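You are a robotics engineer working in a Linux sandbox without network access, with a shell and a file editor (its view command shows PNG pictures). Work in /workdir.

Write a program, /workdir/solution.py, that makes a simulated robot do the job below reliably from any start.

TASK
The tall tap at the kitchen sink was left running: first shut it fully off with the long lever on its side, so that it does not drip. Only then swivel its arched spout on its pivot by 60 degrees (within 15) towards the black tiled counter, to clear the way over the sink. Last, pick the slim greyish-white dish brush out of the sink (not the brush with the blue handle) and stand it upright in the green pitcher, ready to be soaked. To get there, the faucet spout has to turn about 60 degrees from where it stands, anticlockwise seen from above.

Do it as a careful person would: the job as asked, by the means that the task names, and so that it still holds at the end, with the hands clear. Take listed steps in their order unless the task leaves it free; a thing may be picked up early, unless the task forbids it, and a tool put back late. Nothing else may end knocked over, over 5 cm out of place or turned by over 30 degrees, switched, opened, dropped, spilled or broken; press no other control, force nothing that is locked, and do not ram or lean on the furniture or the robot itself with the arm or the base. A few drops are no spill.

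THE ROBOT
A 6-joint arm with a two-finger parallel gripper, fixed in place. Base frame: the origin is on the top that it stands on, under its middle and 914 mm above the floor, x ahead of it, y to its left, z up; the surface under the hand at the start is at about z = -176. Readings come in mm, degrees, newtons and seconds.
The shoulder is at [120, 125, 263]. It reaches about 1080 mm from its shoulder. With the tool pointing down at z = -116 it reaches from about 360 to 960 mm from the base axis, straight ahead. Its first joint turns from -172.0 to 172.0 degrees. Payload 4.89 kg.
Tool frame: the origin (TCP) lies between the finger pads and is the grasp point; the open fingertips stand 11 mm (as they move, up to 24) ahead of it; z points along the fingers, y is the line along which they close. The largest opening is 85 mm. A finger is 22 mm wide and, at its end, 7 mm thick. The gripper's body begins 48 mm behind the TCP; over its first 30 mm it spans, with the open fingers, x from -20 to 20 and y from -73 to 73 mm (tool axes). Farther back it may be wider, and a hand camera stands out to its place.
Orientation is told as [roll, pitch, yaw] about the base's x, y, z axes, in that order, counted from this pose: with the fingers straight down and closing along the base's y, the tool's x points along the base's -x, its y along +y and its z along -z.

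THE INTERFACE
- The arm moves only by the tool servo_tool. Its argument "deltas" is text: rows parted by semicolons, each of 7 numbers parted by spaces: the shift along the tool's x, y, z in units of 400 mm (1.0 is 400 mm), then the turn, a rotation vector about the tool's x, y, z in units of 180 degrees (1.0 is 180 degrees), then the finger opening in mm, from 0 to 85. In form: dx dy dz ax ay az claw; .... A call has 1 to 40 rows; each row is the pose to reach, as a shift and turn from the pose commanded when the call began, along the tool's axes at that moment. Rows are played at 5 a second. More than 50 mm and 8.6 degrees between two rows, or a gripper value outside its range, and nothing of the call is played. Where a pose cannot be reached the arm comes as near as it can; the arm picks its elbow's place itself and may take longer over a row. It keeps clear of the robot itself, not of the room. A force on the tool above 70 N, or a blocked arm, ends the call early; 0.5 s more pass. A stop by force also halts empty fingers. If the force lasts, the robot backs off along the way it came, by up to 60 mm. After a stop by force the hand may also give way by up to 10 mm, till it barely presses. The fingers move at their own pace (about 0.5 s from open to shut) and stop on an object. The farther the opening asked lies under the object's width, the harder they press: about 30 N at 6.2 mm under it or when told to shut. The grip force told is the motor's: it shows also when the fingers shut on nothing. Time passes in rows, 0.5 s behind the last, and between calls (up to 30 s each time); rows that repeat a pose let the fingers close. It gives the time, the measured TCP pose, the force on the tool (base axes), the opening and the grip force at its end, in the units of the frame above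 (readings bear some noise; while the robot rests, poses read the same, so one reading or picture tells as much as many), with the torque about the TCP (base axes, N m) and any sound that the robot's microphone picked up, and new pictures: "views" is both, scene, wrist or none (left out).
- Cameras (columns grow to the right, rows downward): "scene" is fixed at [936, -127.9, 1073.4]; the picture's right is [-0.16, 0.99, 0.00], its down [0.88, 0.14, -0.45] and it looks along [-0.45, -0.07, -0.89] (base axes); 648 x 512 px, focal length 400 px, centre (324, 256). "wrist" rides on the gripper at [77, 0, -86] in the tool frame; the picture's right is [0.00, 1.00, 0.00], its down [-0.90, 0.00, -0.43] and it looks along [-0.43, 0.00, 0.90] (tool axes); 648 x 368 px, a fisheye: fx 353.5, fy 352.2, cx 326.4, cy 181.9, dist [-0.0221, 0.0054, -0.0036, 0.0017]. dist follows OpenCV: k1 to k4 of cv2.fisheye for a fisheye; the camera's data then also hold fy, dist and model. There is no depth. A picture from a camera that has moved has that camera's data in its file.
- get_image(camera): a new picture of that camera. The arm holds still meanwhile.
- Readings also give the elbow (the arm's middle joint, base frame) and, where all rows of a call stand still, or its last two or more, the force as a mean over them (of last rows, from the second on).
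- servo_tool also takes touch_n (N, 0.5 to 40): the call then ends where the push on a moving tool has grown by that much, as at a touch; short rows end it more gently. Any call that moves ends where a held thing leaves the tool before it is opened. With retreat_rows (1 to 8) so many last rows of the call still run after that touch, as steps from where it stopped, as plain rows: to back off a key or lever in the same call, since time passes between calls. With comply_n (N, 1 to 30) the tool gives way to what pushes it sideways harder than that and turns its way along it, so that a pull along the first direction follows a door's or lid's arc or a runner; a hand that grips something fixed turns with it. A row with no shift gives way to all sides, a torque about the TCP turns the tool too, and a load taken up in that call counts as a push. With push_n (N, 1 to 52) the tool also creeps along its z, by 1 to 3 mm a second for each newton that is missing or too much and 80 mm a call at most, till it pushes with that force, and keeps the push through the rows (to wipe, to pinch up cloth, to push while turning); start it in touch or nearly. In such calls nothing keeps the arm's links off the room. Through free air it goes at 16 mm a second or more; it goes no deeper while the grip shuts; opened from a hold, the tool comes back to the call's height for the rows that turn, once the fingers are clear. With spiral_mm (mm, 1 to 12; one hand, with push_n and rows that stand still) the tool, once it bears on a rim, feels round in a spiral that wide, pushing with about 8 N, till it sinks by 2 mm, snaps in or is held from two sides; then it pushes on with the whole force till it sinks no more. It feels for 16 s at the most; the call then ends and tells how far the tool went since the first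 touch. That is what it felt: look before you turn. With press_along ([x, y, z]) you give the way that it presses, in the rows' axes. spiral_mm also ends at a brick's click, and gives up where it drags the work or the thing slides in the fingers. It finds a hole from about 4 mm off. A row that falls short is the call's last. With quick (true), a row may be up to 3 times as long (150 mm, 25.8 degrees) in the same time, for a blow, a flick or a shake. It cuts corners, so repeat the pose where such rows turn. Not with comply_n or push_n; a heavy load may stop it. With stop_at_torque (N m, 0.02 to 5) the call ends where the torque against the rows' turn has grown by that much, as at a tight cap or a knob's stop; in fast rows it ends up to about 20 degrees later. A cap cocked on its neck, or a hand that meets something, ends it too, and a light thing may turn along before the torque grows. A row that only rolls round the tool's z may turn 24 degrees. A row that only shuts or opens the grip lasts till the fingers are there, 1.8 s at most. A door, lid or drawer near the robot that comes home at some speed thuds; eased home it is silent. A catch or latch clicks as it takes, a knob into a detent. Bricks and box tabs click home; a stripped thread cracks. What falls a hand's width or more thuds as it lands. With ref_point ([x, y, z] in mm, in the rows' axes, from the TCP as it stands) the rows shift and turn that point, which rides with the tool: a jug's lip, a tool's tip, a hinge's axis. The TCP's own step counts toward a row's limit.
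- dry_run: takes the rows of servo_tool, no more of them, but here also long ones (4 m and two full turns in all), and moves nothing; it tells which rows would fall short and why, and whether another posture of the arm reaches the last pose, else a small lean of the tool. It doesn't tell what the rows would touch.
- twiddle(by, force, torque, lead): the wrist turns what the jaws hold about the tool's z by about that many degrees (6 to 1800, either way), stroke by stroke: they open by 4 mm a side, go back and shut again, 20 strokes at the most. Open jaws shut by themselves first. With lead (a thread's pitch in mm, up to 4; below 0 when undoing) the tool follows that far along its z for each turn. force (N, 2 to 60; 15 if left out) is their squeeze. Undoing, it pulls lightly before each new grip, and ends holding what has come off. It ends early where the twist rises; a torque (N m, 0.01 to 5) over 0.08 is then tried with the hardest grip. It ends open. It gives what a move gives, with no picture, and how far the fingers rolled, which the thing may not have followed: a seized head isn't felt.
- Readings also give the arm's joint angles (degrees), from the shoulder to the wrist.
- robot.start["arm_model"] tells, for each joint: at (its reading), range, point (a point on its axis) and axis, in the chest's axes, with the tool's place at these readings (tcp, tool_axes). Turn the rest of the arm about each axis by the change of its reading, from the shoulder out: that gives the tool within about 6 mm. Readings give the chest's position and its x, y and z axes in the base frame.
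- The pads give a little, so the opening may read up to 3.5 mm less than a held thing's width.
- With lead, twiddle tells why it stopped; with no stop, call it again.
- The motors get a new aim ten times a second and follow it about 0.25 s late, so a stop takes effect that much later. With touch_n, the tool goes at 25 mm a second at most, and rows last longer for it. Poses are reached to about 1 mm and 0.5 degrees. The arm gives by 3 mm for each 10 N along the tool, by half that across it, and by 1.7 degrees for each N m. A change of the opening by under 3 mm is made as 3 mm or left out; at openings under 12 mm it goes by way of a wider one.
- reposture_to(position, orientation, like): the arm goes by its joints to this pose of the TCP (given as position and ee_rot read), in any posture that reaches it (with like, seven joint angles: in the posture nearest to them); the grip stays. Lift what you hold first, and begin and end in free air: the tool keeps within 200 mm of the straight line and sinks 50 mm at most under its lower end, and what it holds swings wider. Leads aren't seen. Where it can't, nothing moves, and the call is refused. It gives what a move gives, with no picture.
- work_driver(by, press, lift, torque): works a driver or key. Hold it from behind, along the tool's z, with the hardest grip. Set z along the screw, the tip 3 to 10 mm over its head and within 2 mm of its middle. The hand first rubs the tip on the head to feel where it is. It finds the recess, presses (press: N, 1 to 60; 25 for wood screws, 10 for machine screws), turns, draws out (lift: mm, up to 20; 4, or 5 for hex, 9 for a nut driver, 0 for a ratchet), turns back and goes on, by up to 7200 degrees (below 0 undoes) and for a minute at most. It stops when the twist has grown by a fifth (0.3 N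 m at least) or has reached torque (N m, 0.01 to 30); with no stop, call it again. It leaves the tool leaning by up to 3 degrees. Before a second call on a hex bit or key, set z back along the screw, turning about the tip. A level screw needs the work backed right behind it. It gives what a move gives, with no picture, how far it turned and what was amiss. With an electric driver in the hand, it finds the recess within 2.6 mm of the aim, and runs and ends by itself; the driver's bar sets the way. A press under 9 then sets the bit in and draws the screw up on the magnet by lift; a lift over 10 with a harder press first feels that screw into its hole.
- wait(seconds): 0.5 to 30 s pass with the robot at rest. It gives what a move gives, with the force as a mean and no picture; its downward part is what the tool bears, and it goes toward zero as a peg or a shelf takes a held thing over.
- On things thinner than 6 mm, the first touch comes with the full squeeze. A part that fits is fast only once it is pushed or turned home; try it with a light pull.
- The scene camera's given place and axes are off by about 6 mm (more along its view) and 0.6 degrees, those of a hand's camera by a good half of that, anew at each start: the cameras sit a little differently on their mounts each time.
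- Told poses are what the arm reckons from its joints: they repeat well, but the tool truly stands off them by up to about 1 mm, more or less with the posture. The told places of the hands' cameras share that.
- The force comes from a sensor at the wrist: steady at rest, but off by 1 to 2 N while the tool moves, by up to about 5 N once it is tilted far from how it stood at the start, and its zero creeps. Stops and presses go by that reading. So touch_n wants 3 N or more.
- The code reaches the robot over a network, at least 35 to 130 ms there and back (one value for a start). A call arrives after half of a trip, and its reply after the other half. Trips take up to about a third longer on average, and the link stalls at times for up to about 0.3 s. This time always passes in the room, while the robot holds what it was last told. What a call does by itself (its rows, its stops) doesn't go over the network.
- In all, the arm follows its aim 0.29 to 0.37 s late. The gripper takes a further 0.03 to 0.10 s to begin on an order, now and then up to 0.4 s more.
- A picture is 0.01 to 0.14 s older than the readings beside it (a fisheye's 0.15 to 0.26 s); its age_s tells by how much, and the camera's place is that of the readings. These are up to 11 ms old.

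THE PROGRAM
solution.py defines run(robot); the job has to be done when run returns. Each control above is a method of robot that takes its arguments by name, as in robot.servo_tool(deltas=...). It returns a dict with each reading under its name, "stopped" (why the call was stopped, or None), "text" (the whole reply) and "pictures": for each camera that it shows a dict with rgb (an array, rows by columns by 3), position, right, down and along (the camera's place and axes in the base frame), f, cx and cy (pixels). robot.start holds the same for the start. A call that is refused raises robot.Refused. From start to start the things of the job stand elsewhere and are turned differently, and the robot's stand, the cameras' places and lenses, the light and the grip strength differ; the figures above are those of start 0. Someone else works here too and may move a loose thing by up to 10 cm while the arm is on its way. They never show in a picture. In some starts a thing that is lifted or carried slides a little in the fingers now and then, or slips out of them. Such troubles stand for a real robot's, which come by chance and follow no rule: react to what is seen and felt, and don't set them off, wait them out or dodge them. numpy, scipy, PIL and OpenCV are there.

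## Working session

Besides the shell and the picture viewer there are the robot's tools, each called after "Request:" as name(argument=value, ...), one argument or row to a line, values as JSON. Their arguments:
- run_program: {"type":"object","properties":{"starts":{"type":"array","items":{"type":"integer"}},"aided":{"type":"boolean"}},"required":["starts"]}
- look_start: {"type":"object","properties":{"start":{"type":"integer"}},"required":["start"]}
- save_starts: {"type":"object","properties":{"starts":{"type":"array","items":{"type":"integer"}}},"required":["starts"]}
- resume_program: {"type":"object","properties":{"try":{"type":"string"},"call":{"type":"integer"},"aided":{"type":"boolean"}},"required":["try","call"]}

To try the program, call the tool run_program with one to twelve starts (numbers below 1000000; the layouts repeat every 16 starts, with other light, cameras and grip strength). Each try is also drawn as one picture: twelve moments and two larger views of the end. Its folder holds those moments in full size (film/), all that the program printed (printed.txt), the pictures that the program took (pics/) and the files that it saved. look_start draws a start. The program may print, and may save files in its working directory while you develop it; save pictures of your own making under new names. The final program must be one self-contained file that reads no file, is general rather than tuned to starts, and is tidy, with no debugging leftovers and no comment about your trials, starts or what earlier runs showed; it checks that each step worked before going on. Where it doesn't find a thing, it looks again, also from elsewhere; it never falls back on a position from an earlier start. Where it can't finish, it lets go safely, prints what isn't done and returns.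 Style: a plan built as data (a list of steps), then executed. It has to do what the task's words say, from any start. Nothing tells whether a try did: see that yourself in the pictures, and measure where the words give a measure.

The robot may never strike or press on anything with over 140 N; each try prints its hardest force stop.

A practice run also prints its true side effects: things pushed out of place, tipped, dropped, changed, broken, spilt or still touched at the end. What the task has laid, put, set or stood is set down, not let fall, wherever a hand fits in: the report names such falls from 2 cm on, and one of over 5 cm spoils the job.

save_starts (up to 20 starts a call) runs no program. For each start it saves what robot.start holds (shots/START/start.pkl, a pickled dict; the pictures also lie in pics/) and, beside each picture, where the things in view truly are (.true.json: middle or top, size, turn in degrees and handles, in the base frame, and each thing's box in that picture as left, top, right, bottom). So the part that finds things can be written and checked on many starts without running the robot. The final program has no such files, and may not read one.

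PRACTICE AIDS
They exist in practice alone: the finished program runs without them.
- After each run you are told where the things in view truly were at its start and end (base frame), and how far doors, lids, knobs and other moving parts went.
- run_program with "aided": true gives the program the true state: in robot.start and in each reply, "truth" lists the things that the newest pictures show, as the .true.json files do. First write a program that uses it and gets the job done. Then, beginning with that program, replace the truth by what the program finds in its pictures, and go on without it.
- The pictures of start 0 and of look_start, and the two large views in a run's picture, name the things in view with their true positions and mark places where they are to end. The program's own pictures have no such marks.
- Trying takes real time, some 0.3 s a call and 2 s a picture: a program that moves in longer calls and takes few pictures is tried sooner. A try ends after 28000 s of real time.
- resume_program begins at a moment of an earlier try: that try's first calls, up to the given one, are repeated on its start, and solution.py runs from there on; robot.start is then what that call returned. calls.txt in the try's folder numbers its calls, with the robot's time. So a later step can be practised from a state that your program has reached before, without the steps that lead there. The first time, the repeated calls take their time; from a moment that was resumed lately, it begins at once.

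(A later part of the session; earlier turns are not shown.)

View /workdir/pics/a.png

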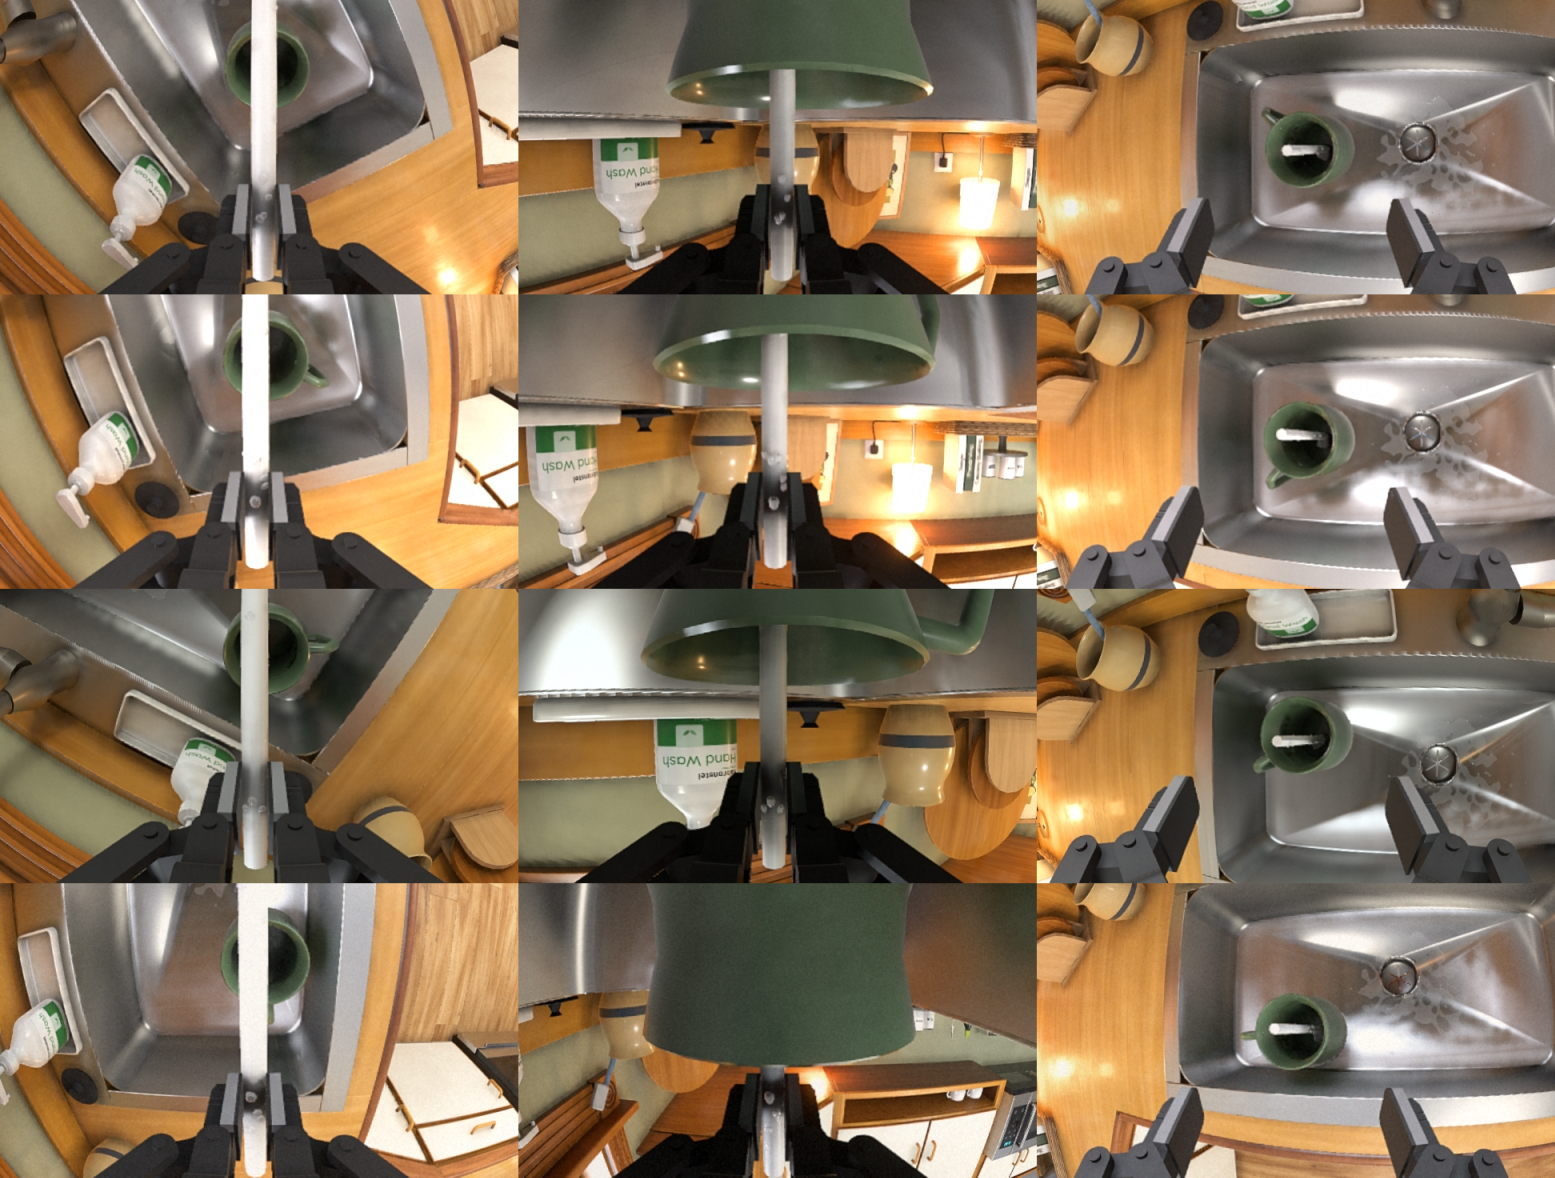

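```bash
cd /workdir/dev; ls; wc -l parts/*.py exp2b.py exp3.py; cat parts/10_geometry.py parts/20_shapes.py
```

```text
b1.py
b2.py
base.py
build.sh
chk.py
clear.py
d1.py
d2.py
d3.py
d4.py
dv.py
exp.py
exp1.py
exp2.py
exp2b.py
exp3.py
h1.py
k0.pkl
kin.py
l1.py
l2.py
lib.py
logwrap.py
o1.py
p1.py
parts
q1.py
sim.py
sol.py
survey1.py
t1.py
t2.py
t3.py
t4.py
t5.py
t6.py
v1.py
v2.py
v3.py
v4.py
v5.py
v6.py
   57 parts/10_geometry.py
   56 parts/20_shapes.py
  278 parts/30_views.py
  128 parts/35_things.py
   82 parts/40_arm.py
  190 parts/50_motion.py
   53 exp2b.py
   44 exp3.py
  888 total
import cv2
import numpy as np
from scipy import ndimage
from scipy.spatial.distance import cdist
from scipy.spatial.transform import Rotation

X, Y, Z = np.eye(3)
DOWN = np.diag([-1.0, 1.0, -1.0])


class Trouble(Exception):
    """A step could not be done or could not be confirmed."""


# ---------------------------------------------------------------- geometry

def unit(v):
    v = np.asarray(v, float)
    return v / np.maximum(np.linalg.norm(v, axis=-1, keepdims=True), 1e-9)


def spin(axis, degrees):
    """Rotation matrix about a unit axis."""
    return cv2.Rodrigues(np.asarray(axis, float) * np.radians(degrees))[0]


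def turn_between(a, b):
    """Rotation vector (degrees, in the axes a) that takes the axes a to the axes b."""
    return Rotation.from_matrix(a.T @ b).as_rotvec(degrees=True)


def tool_axes(z, towards_x):
    """Tool axes with the fingers along z and the hand camera on the side of towards_x."""
    z = unit(z)
    x = unit(towards_x - np.dot(towards_x, z) * z)
    return np.stack([x, np.cross(z, x), z], axis=1)


def heading(azimuth, dip=0.0):
    """Unit vector at an azimuth from x, dipping below the horizontal (degrees)."""
    a, d = np.radians([azimuth, dip])
    return np.array([np.cos(a) * np.cos(d), np.sin(a) * np.cos(d), -np.sin(d)])


def balls(knots, step=20.0):
    """Spheres (x, y, z, radius) along a tube given by its knots (x, y, z, radius)."""
    knots = np.asarray(knots, float)
    return np.vstack([np.linspace(a, b, int(np.linalg.norm((b - a)[:3]) / step) + 2)
                      for a, b in zip(knots, knots[1:])])


def placed(spheres, axes, origin):
    """Spheres or knots, turned by the axes and shifted to the origin."""
    spheres = np.asarray(spheres, float)
    return np.c_[spheres[:, :3] @ axes.T + origin, spheres[:, 3]]


# ---------------------------------------------------------------- shapes
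# The shapes are given in the sink's own frame (mm): the origin lies under the spout's
# pivot, x runs along the wall away from the black tiles, y from the wall over the basin.

RIM_Z = 4.0
RIM = (-400.0, 437.0, -66.0, 449.0)          # steel top: x from, to, y from, to
BASIN = (-343.0, 399.0, 50.0, 407.0)         # its opening
TILES_X = -421.0
COUNTER_Y = 497.0
DRAIN = np.array([30.0, 210.0, -186.0])
LEVER_PIVOT = np.array([0.0, 0.0, 75.0])     # the lever turns about x and is shut at 0 degrees
LEVER = np.array([(-28, 0, 0, 22), (-66, 0, -5, 23), (-129, 0, 9, 16), (-197, 0, 62, 8)])
SPOUT = np.array([(0, 0, 135, 13.5)]
                 + [(0, 105 - 105 * np.cos(t), 295 + 105 * np.sin(t), 13.5)
                    for t in np.radians(np.linspace(0, 155, 12))]
                 + [(0, 247, 232, 24)])
TAP_BODY = [(0, 0, 5, 30), (0, 0, 110, 28)]
SMALL_TAP = [(-296, -10, 0, 18), (-296, -10, 100, 8), (-296, -10, 235, 7), (-293, 15, 282, 7),
             (-289, 60, 296, 7), (-284, 110, 280, 7), (-280, 145, 232, 7)]
SOAP = [(265, -10, 5, 42), (270, -10, 145, 35)]
FIXTURES = np.vstack([balls(TAP_BODY), balls(SMALL_TAP, 10), balls(SOAP)])
FAR = 3000.0
BLOCKS = np.array([                                          # lowest and highest corner
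    [(-FAR, BASIN[3] - 4, -FAR), (FAR, COUNTER_Y + 10, RIM_Z)],  # the counter round the basin
    [(-FAR, -FAR, -FAR), (FAR, BASIN[2] + 4, RIM_Z)],
    [(-FAR, -FAR, -FAR), (BASIN[0] + 4, COUNTER_Y + 10, RIM_Z)],
    [(BASIN[1] - 4, -FAR, -FAR), (FAR, FAR, RIM_Z)],
    [(-FAR, -FAR, -FAR), (FAR, -66, 102)],                   # backsplash
    [(-FAR, -FAR, -FAR), (FAR, -78, FAR)],                   # wall and window
    [(-FAR, -FAR, 200), (FAR, -62, 310)],                    # moulding
    [(-FAR, -FAR, 280), (FAR, -20, 310)],                    # sill
    [(-FAR, -FAR, 310), (FAR, -5, 690)],                     # its plants
])


def lever_knots(angle):
    return placed(LEVER, spin(X, angle), LEVER_PIVOT)


def spout_knots(angle):
    return placed(SPOUT, spin(Z, angle), 0.0)


def floor_height(point):
    """The basin's floor, which falls from its walls to the drain."""
    low, high = np.reshape(BASIN, (2, 2)).T
    way = point[:2] - DRAIN[:2]
    return DRAIN[2] + 10 * np.max(np.maximum(way / (high - DRAIN[:2]), way / (low - DRAIN[:2])))


PITCHER_BODY = [(0, 0, -40, 47), (0, 0, -105, 62), (0, 0, -130, 58)]
PITCHER_HANDLE = [(62, 0, -24, 8), (80, 0, -28, 8), (104, 0, -65, 8), (92, 0, -110, 8), (70, 0, -122, 8)]
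PITCHER_RIM, PITCHER_TOP, PITCHER_FLOOR = 51.0, 4.0, -167.0
BRUSH_LENGTH, HEAD_LENGTH, ROD_RADIUS, HEAD_WIDTH, HEAD_OFFSET = 269.0, 52.0, 5.7, 27.0, 8.0
```

```bash
cd /workdir/dev; cat parts/30_views.py parts/35_things.py
```

```text
# ---------------------------------------------------------------- pictures

class View:
    """One picture with its camera, and a mask of what the robot itself does not hide."""

    def __init__(self, name, picture, tool, robot_spheres):
        self.name, self.lens, self.tool = name, picture, tool
        self.origin = tool[0] + tool[1] @ CAMERA_IN_TOOL if name == "wrist" else np.array(picture["position"])
        self.axes = unit([picture["right"], picture["down"], picture["along"]]).T
        self.rgb = np.asarray(picture["rgb"], np.float32)
        red, green, blue = np.moveaxis(self.rgb, 2, 0)
        self.colour = np.dstack([(red + green + blue) / 3, red - blue, 2 * green - red - blue])
        self.free = np.zeros(red.shape, np.uint8)
        self.free[3:-3, 3:-3] = 1
        local = (robot_spheres[:, :3] - self.origin) @ self.axes
        for centre, radius in zip(local, robot_spheres[:, 3]):
            distance = np.linalg.norm(centre)
            if centre[2] > max(radius, 0.4 * distance):
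                size = picture["f"] * (radius + 4) / (distance if name == "wrist" else centre[2])
                cv2.circle(self.free, np.int32(self.pixels(centre)), int(size) + 4, 0, -1)

    def pixels(self, local):
        """Pixel places of points given in the camera's axes."""
        lens = self.lens
        x, y, z = np.moveaxis(local, -1, 0)
        if lens.get("model") == "fisheye":
            radius = np.hypot(x, y) + 1e-9
            angle = np.minimum(np.arctan2(radius, z), 1.4)
            scale = angle * np.polyval([*lens["dist"][::-1], 1.0], angle ** 2) / radius
        else:
            scale = 1 / np.maximum(z, 1.0)
        return np.stack([lens["cx"] + lens["f"] * x * scale,
                         lens["cy"] + lens.get("fy", lens["f"]) * y * scale], axis=-1)


def sample(image, pixels, border=cv2.BORDER_REPLICATE):
    """Values of an image at pixel places of any shape."""
    flat = np.clip(pixels.reshape(-1, 2), -1e4, 1e4).astype(np.float32)
    padded = np.vstack([flat, np.zeros((-len(flat) % 1024, 2), np.float32)]).reshape(-1, 1024, 2)
    values = cv2.remap(image, padded, None, cv2.INTER_LINEAR, borderMode=border)
    return values.reshape(-1, *image.shape[2:])[:len(flat)].reshape(pixels.shape[:-1] + image.shape[2:])


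def flat_grid(x_from, x_to, y_from, y_to, step, z):
    """Points of a level plane, as rows along y and columns along x."""
    xs, ys = np.meshgrid(np.arange(x_from, x_to, step), np.arange(y_from, y_to, step))
    return np.dstack([xs, ys, np.full(xs.shape, float(z))])


def tube_outline(knots, eye, step):
    """Points, tangents and outward normals of a tube's two edges as seen from the eye."""
    points, tangents, normals = [], [], []
    for a, b in zip(knots, knots[1:]):
        count = max(1, round(np.linalg.norm((b - a)[:3]) / step))
        middle = a + np.outer((np.arange(count) + 0.5) / count, b - a)
        side = unit(np.cross((b - a)[:3], middle[:, :3] - eye))
        for normal in (side, -side):
            points.append(middle[:, :3] + normal * middle[:, 3:])
            tangents.append(unit((b - a)[:3] + normal * (b - a)[3]))
            normals.append(normal)
    return np.vstack(points), np.vstack(tangents), np.vstack(normals)


def straight_outline(start, end, outward, step=25.0):
    """Points, tangents and outward normals of a straight edge."""
    start, end = np.array(start, float), np.array(end, float)
    points = np.linspace(start, end, int(np.linalg.norm(end - start) / step) + 1)
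    return points, np.tile(unit(end - start), (len(points), 1)), np.tile(outward, (len(points), 1))


def sink_edges():
    """The sink's straight edges, each with the change of colour expected across it."""
    x0, x1, _, y1 = RIM
    bx0, bx1, by0, by1 = BASIN
    warmer, either = (0.0, 1.0, 0.0), None
    return [
        (straight_outline((x0 + 15, y1, RIM_Z), (x1 - 15, y1, RIM_Z), Y), warmer),
        (straight_outline((x0, 40, RIM_Z), (x0, y1 - 15, RIM_Z), -X), warmer),
        (straight_outline((x1, 60, RIM_Z), (x1, y1 - 15, RIM_Z), X), warmer),
        (straight_outline((TILES_X, -40, 0), (TILES_X, COUNTER_Y - 20, 0), X), (0.5, 0.8, 0.0)),
        (straight_outline((bx0 + 50, by1, RIM_Z), (bx1 - 50, by1, RIM_Z), Y), either),
        (straight_outline((bx0 + 50, by0, RIM_Z), (bx1 - 50, by0, RIM_Z), -Y), either),
        (straight_outline((bx0, by0 + 50, RIM_Z), (bx0, by1 - 50, RIM_Z), -X), either),
        (straight_outline((bx1, by0 + 50, RIM_Z), (bx1, by1 - 50, RIM_Z), X), either),
    ]


def hand_camera_shift(views):
    """How far the hand camera sits from its told place, from the pads of the wide open fingers."""
    edges = []
    for side in (-1, 1):
        inner, steel, outer = side * 42.6, side * 43.9, side * 50.0
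        edges += [straight_outline((11, steel, -23), (11, steel, 8), side * Y, 3),
                  straight_outline((11, steel + side, -26.5), (11, outer - side, -26.5), Z, 1),
                  straight_outline((11, steel + side, 9.3), (11, outer - side, 9.3), Z, 1),
                  straight_outline((-11, inner, -22), (-11, inner, 6), -X, 3),
                  straight_outline((-6, inner, 11), (6, inner, 11), Z, 3)]
    points, _, normals = (np.vstack(part) for part in zip(*edges))
    shift = np.zeros(3)
    for reach, count in ((11, 23), (1.5, 13)):
        steps = np.linspace(-reach, reach, count)
        shifts = shift + np.stack(np.meshgrid(steps, steps, 1.6 * steps), axis=-1).reshape(-1, 1, 3)
        score = 0
        for view in views:
            tcp, axes = view.tool
            bright, dark = (sample(view.colour[..., 0].copy(), view.pixels(
                ((points + gap * normals) @ axes.T + tcp - view.origin) @ view.axes - shifts))
                for gap in (0.04 * reach + 0.35, -0.04 * reach - 0.35))
            score = score + np.tanh(np.abs(np.log((bright + 10) / (dark + 10))) * 2).mean(axis=1)
        shift = shifts[np.argmax(score), 0]
    return shift


class Kitchen:
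    """Where the sink stands, how its tap is set and how the cameras sit on their mounts.

    All of it is one vector, fitted to the edges seen in the pictures taken so far.
    """

    SINK, LEVER_ANGLE, SPOUT_ANGLE = slice(0, 4), 4, 5
    MOUNT = {"wrist": slice(6, 12), "scene": slice(12, 18)}
    SPREAD = np.array([50, 50, 3, 5, 10, 10] + [0.5, 0.5, 1] + [0.35] * 3 + [6, 6, 10] + [0.6] * 3)
    PADS = np.array([0.0, 35.0, 100.0])      # the hand camera's tilt is counted about the pads

    def __init__(self, x=0.0, y=0.0, yaw=0.0, hand_shift=(0.0, 0.0, 0.0)):
        self.state = np.r_[x, y, 0.0, yaw, 45.0, 0.0, hand_shift, np.zeros(9)]
        self.prior = self.state.copy()

    lever = property(lambda self: self.state[self.LEVER_ANGLE])
    spout = property(lambda self: self.state[self.SPOUT_ANGLE])

    def frame(self, state=None):
        """Origin and axes of the sink's frame in the robot's base frame."""
        sink = (self.state if state is None else state)[self.SINK]
        return sink[:3], spin(Z, sink[3])

    def camera(self, view, state=None):
        """True place and axes of a view's camera in the sink's frame."""
        state = self.state if state is None else state
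        origin, axes = self.frame(state)
        error = state[self.MOUNT[view.name]]
        tilt = spin(error[3:], 1.0)
        shift = error[:3] + (self.PADS - tilt @ self.PADS if view.name == "wrist" else 0.0)
        return axes.T @ (view.origin + view.axes @ shift - origin), axes.T @ view.axes @ tilt

    def project(self, view, points, state=None):
        eye, axes = self.camera(view, state)
        return view.pixels((points - eye) @ axes)

    def seen(self, view, points, image=None):
        """What a view shows at these points, and whether it shows them at all."""
        pixels = self.project(view, points)
        free = sample(view.free, pixels, cv2.BORDER_CONSTANT) > 0
        return sample(view.colour if image is None else image, pixels), free

    def edge_strength(self, view, outline, change, reach):
        """Edge strength across each point of an outline, every half pixel within the reach."""
        points, tangents, normals = outline
        pixels = self.project(view, points)
        along = unit(self.project(view, points + tangents) - pixels)
        across = along[:, ::-1] * [1, -1]
        across *= np.sign(np.sum(across * (self.project(view, points + normals) - pixels), 1))[:, None]
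        offsets = np.arange(-reach - 1, reach + 1.25, 0.5)
        spots = (pixels[:, None, None] + across[:, None, None] * offsets[:, None, None]
                 + along[:, None, None] * np.arange(-3, 4, 1.5)[:, None])
        profile = sample(view.colour, spots).mean(axis=2)
        slope = profile[:, 4:] - profile[:, :-4]
        strength = (np.linalg.norm(slope * [0.6, 1.0, 1.2], axis=2) if change is None
                    else np.maximum(slope @ change, 0))
        free = sample(view.free, spots[:, [0, -1], 2], cv2.BORDER_CONSTANT).all(axis=1)
        return strength * free[:, None], offsets[2:-2], pixels, across, free

    def outlines(self, view, state, parts):
        """The named parts' outlines in a view, each with its change of colour."""
        eye = self.camera(view, state)[0]
        found = sink_edges() if "sink" in parts else []
        if "lever" in parts:
            found = found + [(tube_outline(lever_knots(state[self.LEVER_ANGLE])[1:], eye, 8.0), None)]
        if "spout" in parts:
            found = found + [(tube_outline(spout_knots(state[self.SPOUT_ANGLE]), eye, 16.0), None)]
        return found

    def match(self, view, parts, reach):
        """The nearest strong edge for each outline point: pixel, direction and weight."""
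        rows = []
        for outline, change in self.outlines(view, self.state, parts):
            strength, offsets, pixels, across, free = self.edge_strength(view, outline, change, reach)
            best = np.argmax(strength * np.exp(-0.7 * (offsets / reach) ** 2), axis=1)
            near = np.abs(offsets - offsets[best][:, None]) <= 1.0
            peak = (strength * near) ** 3
            offset = peak @ offsets / (peak.sum(axis=1) + 1e-6)
            weight = np.clip((strength[np.arange(len(best)), best] - 5) / 20, 0, 1)
            rows.append(np.c_[pixels + across * offset[:, None], across, weight, free])
        return np.vstack(rows)

    def misfit(self, view, parts, matches, state):
        points = np.vstack([outline[0] for outline, _ in self.outlines(view, state, parts)])
        return np.sum((self.project(view, points, state) - matches[:, :2]) * matches[:, 2:4], axis=1)

    def fit(self, shown, reaches):
        """Fits the state to (view, parts) pairs; gives the share of the edges that agree."""
        for reach in reaches:
            matches = [self.match(view, parts, reach) for view, parts in shown]
            weight, free = np.vstack(matches)[:, 4:].T

            def misfits(state):
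                return np.concatenate([self.misfit(view, parts, m, state)
                                       for (view, parts), m in zip(shown, matches)])

            error = misfits(self.state)
            slopes = np.stack([(misfits(self.state + step) - error) * 100
                               for step in np.diag(self.SPREAD) / 100], axis=1)
            drift, change = (self.state - self.prior) / self.SPREAD, np.zeros(len(self.SPREAD))
            for scale in np.geomspace(reach / 2, max(0.7, reach / 6), 6):
                trust = 0.1 * weight / (1 + ((error + slopes @ change) / scale) ** 2) ** 2
                change = -np.linalg.solve(slopes.T * trust @ slopes + np.eye(len(change)),
                                          slopes.T * trust @ error + drift)
            self.state = self.state + change * self.SPREAD
        return np.sum(weight * (np.abs(error + slopes @ change) < 1.2)) / (free.sum() + 10)

    def measure_angle(self, views, part, angles):
        """The angle at which the lever's or spout's outline fits best, and how clearly."""
        index = self.LEVER_ANGLE if part == "lever" else self.SPOUT_ANGLE
        scores = []
        for angle in angles:
            state, strengths = self.state.copy(), []
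            state[index] = angle
            for view in views:
                (outline, _), = self.outlines(view, state, [part])
                strength, _, _, _, free = self.edge_strength(view, outline, None, 0.5)
                strengths.append(np.tanh(strength.mean(axis=1)[free] / 25))
            strengths = np.concatenate(strengths)
            scores.append(strengths.sum() / (len(strengths) + 10))
        return angles[np.argmax(scores)], np.max(scores) - np.median(scores)


def search_sink(views):
    """The likeliest rough places (x, y, yaw) of grey steel framed by wood, with black tiles at one end."""
    step, size, half = 10.0, 1800, 700
    grid = flat_grid(-size, size, -size, size, step, RIM_Z)
    plain = Kitchen()
    wood, black, count = np.zeros((3, *grid.shape[:2]), np.float32)
    for view in views:
        colour, free = plain.seen(view, grid)
        warmth = colour[..., 1] / (colour[..., 0] + 25)
        wood += free * np.clip((warmth - 0.42) / 0.25, -1, 1)
        black += free * np.clip((60 - colour[..., 0]) / 25, -1, 1)
        count += free
    maps = np.dstack([wood, black]) / np.maximum(count, 1)[..., None]

    around, found = flat_grid(-half, half + 1, -half, half + 1, step, 0), []
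    for yaw in range(-180, 180, 3):
        x, y, _ = np.moveaxis(around @ spin(Z, yaw), 2, 0)

        def inside(x0, x1, y0, y1):
            return ((x > x0) & (x < x1) & (y > y0) & (y < y1)).astype(np.float32)

        steel = inside(*RIM)
        frame = inside(TILES_X, RIM[1] + 50, RIM[2] - 50, COUNTER_Y) - steel
        border = steel - inside(RIM[0] + 50, RIM[1] - 50, RIM[2] + 50, RIM[3] - 50)
        tiles = inside(TILES_X - 90, TILES_X, RIM[2], COUNTER_Y - 40)
        steel, frame, border, tiles = (part / part.sum() for part in (steel, frame, border, tiles))
        pattern = np.dstack([frame - (border + steel) / 2, (tiles - frame) / 3])
        _, score, _, (column, row) = cv2.minMaxLoc(cv2.matchTemplate(maps, pattern, cv2.TM_CCORR))
        found.append((score, column * step - size + half, row * step - size + half, yaw))
    return [place for _, *place in sorted(found, reverse=True)[:5]]


def locate_sink(views):
    """The kitchen fitted to these views, and the share of the sink's edges that they confirm."""
    shift, fits = hand_camera_shift([view for view in views if view.name == "wrist"]), []
    for place in search_sink(views):
        kitchen = Kitchen(*place, shift)
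        fits.append((kitchen.fit([(view, ["sink"]) for view in views], (14, 10, 6, 4, 3)), kitchen))
    share, kitchen = max(fits, key=lambda fit: fit[0])
    return kitchen, share


# ---------------------------------------------------------------- the pitcher and the brush

class Pitcher:
    """The green pitcher: where its axis stands, and spheres round it and its handle."""

    def __init__(self, centre, handle_turns):
        self.centre = np.array([*centre[:2], 0.0])
        rim = [(*((PITCHER_RIM - 7) * heading(a) + (PITCHER_TOP - 8) * Z), 9) for a in range(0, 360, 12)]
        handles = [placed(balls(PITCHER_HANDLE, 10), spin(Z, turn), 0.0) for turn in handle_turns]
        self.spheres = placed(np.vstack([rim, balls(PITCHER_BODY), *handles]), np.eye(3), self.centre)


def greenness(view):
    """From -1 to 1: how much greener each pixel is than steel or wood."""
    red, green, blue = np.moveaxis(cv2.GaussianBlur(view.rgb, (0, 0), 1.0), 2, 0)
    return np.clip(((green - np.maximum(red, blue)) / (green + 12) - 0.06) / 0.05, -1, 1)


def find_pitcher(kitchen, views):
    """The pitcher in the basin, found by its round green rim, or None if these views do not show it."""
    greens, ring = [greenness(view) for view in views], np.array([heading(a) for a in range(0, 360, 8)])
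    centres = flat_grid(BASIN[0] + 50, BASIN[1] - 50, BASIN[2] + 50, BASIN[3] - 50, 4.0, PITCHER_TOP)
    for gap in (4.0, 2.2):
        centres, edges, count = centres.reshape(-1, 1, 3), 0.0, 0.0
        for view, green in zip(views, greens):
            (inside, free), (outside, _) = (kitchen.seen(view, centres + (PITCHER_RIM + side) * ring)
                                            for side in (-gap, gap))
            change = np.linalg.norm((inside - outside) * [0.6, 1.0, 1.2], axis=2)
            on_pitcher = kitchen.seen(view, centres + (PITCHER_RIM - 5) * ring, green)[0] > 0
            edges = edges + np.sum(np.tanh(change / 25) * on_pitcher * free, axis=1)
            count = count + free.sum(axis=1)
        score = edges / np.maximum(count, 0.75 * len(ring))
        centre = centres[np.argmax(score), 0] * [1, 1, 0]
        centres = centre + flat_grid(-6, 6.1, -6, 6.1, 1.0, PITCHER_TOP)
    if DEBUG: print('pitcher %.2f' % score.max(), centre)
    if score.max() < 0.5:
        return None

    turns = np.arange(0, 360, 6)
    handles = np.array([placed(balls(PITCHER_HANDLE, 6), spin(Z, turn), centre)[:, :3] for turn in turns])
    likely = np.ones(len(turns))
    for view, green in zip(views, greens):
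        values, free = kitchen.seen(view, handles, cv2.dilate(green, np.ones((5, 5))))
        likely = np.minimum(likely, np.where(free, values, 1.0).mean(axis=1))
    return Pitcher(centre, turns[likely > likely.max() - 0.3])


class Brush:
    """The brush as the line from the tail of its rod to the end of its head."""

    def __init__(self, tail, direction, aside):
        self.tail, self.direction, self.aside = tail, unit(direction), aside     # the head sits to one side

    def seen_from(self, pose):
        """The same brush in the frame of this pose."""
        position, axes = pose
        return Brush((self.tail - position) @ axes, self.direction @ axes, self.aside @ axes)

    @property
    def tip(self):
        return self.at(BRUSH_LENGTH) + self.aside

    def at(self, distance):
        return self.tail + distance * self.direction

    @property
    def spheres(self):
        neck = BRUSH_LENGTH - HEAD_LENGTH
        return np.vstack([balls([(*self.at(3), 6), (*self.at(neck), 6)], 10),
                          balls([(*self.at(neck + 10) + self.aside, 15), (*self.tip - 12 * self.direction, 15)], 10)])


def find_brush(kitchen, views):
    """The brush lying in the basin, or None if these views do not show it clearly."""
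    step, margin = 1.5, 30
    grid = flat_grid(BASIN[0] - margin, BASIN[1] + margin, BASIN[2] - margin, BASIN[3] + margin, step, -171)
    layers = []
    for view in views:
        colour, free = kitchen.seen(view, grid, cv2.GaussianBlur(view.colour, (0, 0), 0.6))
        shade = np.dstack([np.log(colour[..., 0] + 20), colour[..., 2] / (colour[..., 0] + 20)])
        slopes = [cv2.Sobel(shade, -1, *order) * (free / 8).astype(np.float32)[..., None] for order in ((1, 0), (0, 1))]
        layers.append(slopes)
    height, width = grid.shape[:2]
    neck, length, best = BRUSH_LENGTH - HEAD_LENGTH, BRUSH_LENGTH, []
    offsets = (-HEAD_OFFSET, 0, HEAD_OFFSET)
    for angle in np.arange(0, 180, 1.5):
        (cos, sin, _), pad = heading(angle), 2 * margin / step
        size = np.int32([abs(cos) * width + sin * height, sin * width + abs(cos) * height])
        to_grid = np.array([[cos, -sin], [sin, cos]])
        to_grid = np.c_[to_grid, np.array([width, height]) / 2 - to_grid @ size / 2]
        sides, ends = (cv2.warpAffine(
            sum(np.tanh(cv2.magnitude(*cv2.split(a * dx + b * dy)) / 0.035) for dx, dy in layers) / len(layers),
            to_grid, tuple(size), flags=cv2.INTER_LINEAR | cv2.WARP_INVERSE_MAP)
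            for a, b in ((np.float32(-sin), np.float32(cos)), (np.float32(cos), np.float32(sin))))

        def mean(image, long, wide):
            return cv2.blur(image, (max(1, round(long / step)) | 1, max(1, round(wide / step)) | 1))

        def at(image, along, across):
            return np.roll(image, (-round(across / step), -round(along / step)), axis=(0, 1))

        pair = np.minimum(at(sides, 0, ROD_RADIUS), at(sides, 0, -ROD_RADIUS))
        rod = mean(pair - 0.25 * (at(sides, 0, 13) + at(sides, 0, -13)) - 0.7 * mean(ends, 1, 6), neck - 8, 1)
        long_side, short_side = mean(sides, HEAD_LENGTH - 8, 3), mean(ends, 3, HEAD_WIDTH - 6)
        head = ((at(long_side, 0, HEAD_WIDTH / 2) + at(long_side, 0, -HEAD_WIDTH / 2)
                 + at(short_side, HEAD_LENGTH / 2, 0) + at(short_side, -HEAD_LENGTH / 2, 0)) / 4
                - mean(sides + ends, HEAD_LENGTH - 14, HEAD_WIDTH - 14))
        heads = np.array([at(head, 0, offset) for offset in offsets])
        head = heads.max(axis=0)
        tail, beyond = mean(ends, 3, 7), mean(pair, 30, 1)
        for sign in (1, -1):
            bristles = at(head, sign * length / 2, 0)
            score = (np.minimum(rod, bristles) + 0.4 * (rod + bristles) + 0.2 * at(tail, -sign * neck / 2, 0)
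                     - 0.25 * at(beyond, -sign * (neck / 2 + 22), 0))
            _, top, _, place = cv2.minMaxLoc(score)
            middle = grid[0, 0] + np.r_[to_grid @ [*place, 1] * step, 0]
            offset = offsets[np.argmax(heads[:, place[1], (place[0] + round(sign * length / 2 / step)) % size[0]])]
            best.append((top, middle - sign * neck / 2 * heading(angle), sign * heading(angle), offset * heading(angle + 90)))
    best.sort(key=lambda found: -found[0])
    score, tail, direction, aside = best[0]
    if DEBUG: print('brush %.2f' % score, tail, np.round(np.degrees(np.arctan2(direction[1], direction[0]))),
          'next %.2f' % next(s for s, t, d, _ in best if np.linalg.norm(t - tail) > 40))
    tip = tail + length * direction
    tail[2], tip[2] = floor_height(tail) + ROD_RADIUS, floor_height(tip) + 12
    return Brush(tail, tip - tail, aside) if score > 0.6 else None


DEBUG = True
```

```bash
cd /workdir/dev; cat parts/40_arm.py parts/50_motion.py
```

```text
# ---------------------------------------------------------------- the arm

WRIST_TO_TCP = 242.0
CAMERA_IN_TOOL = np.array([77.0, 0.0, -86.0])
CAMERA_AXES = tool_axes([-0.43, 0.0, 0.90], X)
STAND = np.vstack([balls([(-74, -162, 100, 24), (-74, -162, 1100, 24)], 30),
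                   balls([(60, 0, 100, 75), (60, 0, 290, 65)], 40)])


def hand_spheres(opening):
    """The wrist, the gripper and its camera, in the tool's frame."""
    half = opening / 2
    tip = 24 - 13 * (opening / 85) ** 2
    tubes = [[(0, 0, -262, 41), (0, 0, -100, 40)],
             [(40, 0, -120, 12), (83, 0, -103, 24)],
             [(-46, 0, -110, 18), (-46, 0, -78, 18)]]
    for side in (-1, 1):
        tubes.append([(0, side * 20, -80, 22), (0, side * (22 + 0.75 * half), -52, 20),
                      (0, side * (half + 12), tip - 45, 14)])
        tubes += [[(edge, side * (half + 5), tip - 35, 6), (edge, side * (half + 3.5), tip - 4.5, 4.5)]
                  for edge in (-7, 7)]
    return np.vstack([balls(tube, 12) for tube in tubes])


class Arm:
    """Kinematics and rough shape of the arm in its usual posture (elbow up), in the base frame."""

    MOVING = [0, 1, 3, 4, 5, 6]

    def __init__(self, start):
        model, chest = start["arm_model"], np.array(start["chest position"])
        self.range, points, axes = (np.array(model[key], float)[self.MOVING] for key in ("range", "point", "axis"))
        self.base = points[0] + chest
        self.aside = (points[5] - points[0]) @ axes[1]
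        self.upper, self.fore = np.linalg.norm(np.cross(np.diff(points[1:4], axis=0), axes[1]), axis=1)
        self.wrist = (points[4] - points[5]) @ axes[4]

    def chain(self, joints):
        """The elbow, the wrist's bend and centre (in the arm's plane), its normal and the tool's axes."""
        swing, lift, elbow, pitch, bend, roll = joints
        left, link = heading(swing + 90), heading(swing, lift + elbow - pitch)
        steps = [self.upper * heading(swing, lift - 90), self.fore * heading(swing, lift + elbow - 90),
                 self.wrist * link]
        axes = tool_axes(spin(link, -bend) @ left, -link) @ spin(Z, roll)
        return self.base + np.cumsum(steps, axis=0), left, axes

    def forward(self, joints):
        points, left, axes = self.chain(joints)
        return points[2] + self.aside * left + WRIST_TO_TCP * axes[:, 2], axes

    def inverse(self, position, axes):
        """Joint angles for a pose, or None if it is out of easy reach."""
        x, _, z = axes.T
        centre = position - WRIST_TO_TCP * z - self.base
        swing = np.degrees(np.arctan2(centre[1], centre[0])
                           - np.arcsin(min(1.0, self.aside / np.hypot(*centre[:2]))))
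        ahead, left = heading(swing), heading(swing + 90)
        link = unit(np.cross(z, left))
        out, up = (centre - self.wrist * link) @ np.c_[ahead, Z]
        elbow = np.arccos(np.clip((out ** 2 + up ** 2 - self.upper ** 2 - self.fore ** 2)
                                  / (2 * self.upper * self.fore), -1, 1))
        lift = np.arctan2(out, up) - np.arctan2(self.fore * np.sin(elbow), self.upper + self.fore * np.cos(elbow))
        pitch = (lift + elbow - np.arctan2(-link[2], link @ ahead) + 1.3) % (2 * np.pi) - 1.3
        roll = np.arctan2(np.cross(x, link) @ z, -link @ x)
        joints = np.r_[swing, np.degrees([lift, elbow, pitch, np.arccos(z @ left), roll])]
        within = np.all((joints > self.range[:, 0] + 3) & (joints < self.range[:, 1] - 3))
        return joints if within and joints[2] > 12 and 15 < joints[4] < 165 else None

    def links(self, joints):
        """Spheres round the links: the upper arm with the elbow, and the forearm with the wrist."""
        (elbow, bend, centre), left, _ = self.chain(joints)
        extra = (centre - bend) / 10

        def link(a, b, radius, count):
            return np.c_[a + np.outer(np.linspace(0, 1, count), b - a), np.full(count, radius)]

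        upper = [link(self.base + 138 * left, elbow + 138 * left, 58, 10), link(elbow + 147 * left, elbow, 60, 5)]
        lower = [link(elbow + 7 * left, bend + 7 * left, 40, 20), link(bend - 13 * left, bend + 127 * left, 41, 8),
                 link(bend - extra + self.aside * left, centre + extra + self.aside * left, 41, 7)]
        return np.vstack(upper), np.vstack(lower)


# ---------------------------------------------------------------- moving and looking
# A pose is a pair (position, axes). The poses below are in the sink's frame.

def gap_to_room(spheres, things):
    """The least distance from these spheres to the sink, the walls and the things (spheres too)."""
    centres, radii = spheres[:, :3], spheres[:, 3]
    outside = np.maximum(BLOCKS[:, 0] - centres[:, None], centres[:, None] - BLOCKS[:, 1])
    blocks = np.linalg.norm(np.maximum(outside, 0), axis=2) + np.minimum(outside.max(axis=2), 0)
    others = cdist(centres, things[:, :3]) - things[:, 3]
    return np.min(np.minimum(blocks.min(axis=1), others.min(axis=1)) - radii)


def between(start, end, step, turn):
    """Poses on the straight way from one pose to another, the first left out."""
    rotation = turn_between(start[1], end[1])
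    count = int(max(np.linalg.norm(end[0] - start[0]) / step, np.linalg.norm(rotation) / turn)) + 1
    return [(start[0] + (end[0] - start[0]) * part, start[1] @ spin(rotation, part))
            for part in np.arange(1, count + 1) / count]


def through(stops, step=20.0):
    """Poses on the straight ways from stop to stop."""
    return stops[:1] + [pose for a, b in zip(stops, stops[1:]) for pose in between(a, b, step, step / 4)]


def shifted(pose, shift):
    return pose[0] + shift, pose[1]


def backed(pose, distance):
    return shifted(pose, -distance * pose[1][:, 2])


def looking(eye, target, camera_side):
    """The pose that puts the hand camera at the eye, aimed at the target."""
    axes = tool_axes(np.subtract(target, eye), np.asarray(camera_side, float)) @ CAMERA_AXES.T
    return eye - axes @ CAMERA_IN_TOOL, axes


class Rig:
    """The robot in the kitchen: moves that keep clear of the room, and pictures."""

    def __init__(self, robot):
        self.robot, self.reading, self.arm = robot, robot.start, Arm(robot.start)
        self.opening, self.aim = 85.0, self.tool     # as last commanded
        self.kitchen = Kitchen()
        self.loose = np.zeros((0, 4))      # spheres round loose things to keep clear of
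        self.load = np.zeros((0, 4))       # spheres round what is held, in the tool's frame

    @property
    def joints(self):
        return np.array(self.reading["joint angles"])[Arm.MOVING]

    @property
    def tool(self):
        """The tool's pose in the base frame."""
        turn = Rotation.from_euler("xyz", self.reading["ee_rot"], degrees=True).as_matrix()
        return np.array(self.reading["position"], float), turn @ DOWN

    @property
    def pose(self):
        return self.from_base(self.tool)

    @property
    def force(self):
        return self.kitchen.frame()[1].T @ self.reading["wrist_force"]

    def from_base(self, pose):
        origin, frame = self.kitchen.frame()
        return frame.T @ (pose[0] - origin), frame.T @ pose[1]

    def to_base(self, pose):
        origin, frame = self.kitchen.frame()
        return frame @ pose[0] + origin, frame @ pose[1]

    def view(self, name, picture=None):
        """A new picture of that camera, unless one is given."""
        picture = picture or self.robot.get_image(camera=name)["pictures"][name]
        position, axes = self.tool
        hand = placed(hand_spheres(self.reading["opening"]), axes, position)
        return View(name, picture, self.tool, np.vstack([hand, *self.arm.links(self.joints), STAND]))

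    def solve(self, pose):
        return self.arm.inverse(*self.to_base(pose))

    def clearance(self, poses, opening=None, without=(), enough=-np.inf, loaded=True):
        """The least gap to the room on the way through these poses; the hand may touch what is named."""
        origin, frame = self.kitchen.frame()
        hand = np.vstack([hand_spheres(self.opening if opening is None else opening), self.load[:None if loaded else 0]])
        things = {"tap": FIXTURES, "spout": balls(spout_knots(self.kitchen.spout), 10),
                  "lever": balls(lever_knots(self.kitchen.lever), 10),
                  "stand": placed(STAND, frame.T, -frame.T @ origin), "loose": self.loose}
        for_arm = np.vstack(list(things.values()))
        for_hand = np.vstack([spheres for name, spheres in things.items() if name not in without])
        least, before = np.inf, None
        for position, axes in poses:
            joints = self.solve((position, axes))
            if joints is None or before is not None and np.abs(joints - before).max() > 120:
                return -np.inf
            upper, lower = (placed(part, frame.T, -frame.T @ origin) for part in self.arm.links(joints))
            least, before = min(least, gap_to_room(upper, things["spout"]), gap_to_room(lower, for_arm),
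                                gap_to_room(placed(hand, axes, position), for_hand)), joints
            if least < enough:
                break
        return least

    def roomiest(self, options, way_of, wanted=40.0, **how):
        """The first option whose way has the wanted gap, or else the one with the widest."""
        best, widest = None, 0.0
        for option in options:
            gap = self.clearance(way_of(option), enough=widest, **how)
            if gap > widest:
                best, widest = option, gap
            if widest >= wanted:
                break
        if best is None:
            raise Trouble("there is no room for the hand")
        return best

    def play(self, poses, opening=None, **options):
        """Plays poses as rows, one call's worth at a time; gives the reason of a stop, if any."""
        self.opening = self.opening if opening is None else opening
        poses = list(poses) + [poses[-1]]
        for first in range(0, len(poses), 40):
            (position, axes), part = self.from_base(self.aim), poses[first:first + 40]
            rows = [np.r_[axes.T @ (p - position) / 400, turn_between(axes, a) / 180, self.opening] for p, a in part]
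            text = "; ".join(" ".join(f"{value:.6f}" for value in row) for row in rows)
            self.reading = self.robot.servo_tool(deltas=text, **options)
            self.aim = self.tool if self.reading["stopped"] else self.to_base(part[-1])
            if self.reading["stopped"]:
                break
        return self.reading["stopped"]

    def wait(self, seconds=0.5):
        self.reading = self.robot.wait(seconds=seconds)

    def set_opening(self, opening):
        self.play([self.from_base(self.aim)] * 3, opening)
        return self.reading["opening"]

    def follow(self, way, opening=None):
        """Plays a way through free air, and checks that the hand got to its end."""
        stopped = self.play(way, opening)
        if not stopped and np.linalg.norm(self.pose[0] - way[-1][0]) > 1.5:
            self.wait()
            self.aim = self.tool
            if 1.5 < np.linalg.norm(self.pose[0] - way[-1][0]) < 12:
                stopped = self.play(way[-1:])
        if stopped or np.linalg.norm(self.pose[0] - way[-1][0]) > 6:
            raise Trouble(f"the hand did not get where it was sent ({stopped or 'it fell short'})")

    def move(self, *goals, opening=None, step=25.0):
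        """Moves through free air along straight lines."""
        self.follow([pose for a, b in zip([self.pose, *goals], goals)
                     for pose in between(a, b, step, step / 5)], opening)

    def swing(self, start, end, step):
        """Poses on the way on which all joints turn evenly, the first left out."""
        first, last = self.solve(start), self.solve(end)
        if first is None or last is None:
            return between(start, end, step, step / 5)

        def at(part):
            return self.from_base(self.arm.forward(first + (last - first) * part))

        parts = np.linspace(0, 1, 9)
        rough = [at(part) for part in parts]
        rows = np.cumsum([0] + [max(np.linalg.norm(b[0] - a[0]), 5 * np.linalg.norm(turn_between(a[1], b[1])))
                                for a, b in zip(rough, rough[1:])]) / step
        marks = np.linspace(0, rows[-1], int(rows[-1]) + 2)[1:-1]
        return [at(part) for part in np.interp(marks, rows, parts)] + [end]

    def travel(self, goal, opening=None, step=34.0, wanted=35.0):
        """Goes to a pose by a way that keeps clear of the room."""
        start, best = self.pose, (-np.inf, None)
        wanted = min(wanted, self.clearance([start], opening) - 2, self.clearance([goal], opening) - 2)
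        shifts = (120 * Y, 120 * Z, 150 * (Y + Z), 250 * Z)
        leaving, arriving = ([[]] + [[shifted(end, shift)] for shift in shifts] for end in (start, goal))
        for stops in sorted((a + b for a in leaving for b in arriving), key=len):
            stops = [start, *stops, goal]
            way = [pose for a, b in zip(stops, stops[1:]) for pose in self.swing(a, b, step)]
            gap = self.clearance(way, opening, enough=best[0])
            best = max(best, (gap, way), key=lambda found: found[0])
            if gap >= wanted > -np.inf:
                break
        if not best[0] > min(wanted, 0.0) - 3:
            raise Trouble("no clear way for the arm")
        self.follow(best[1], opening)
```

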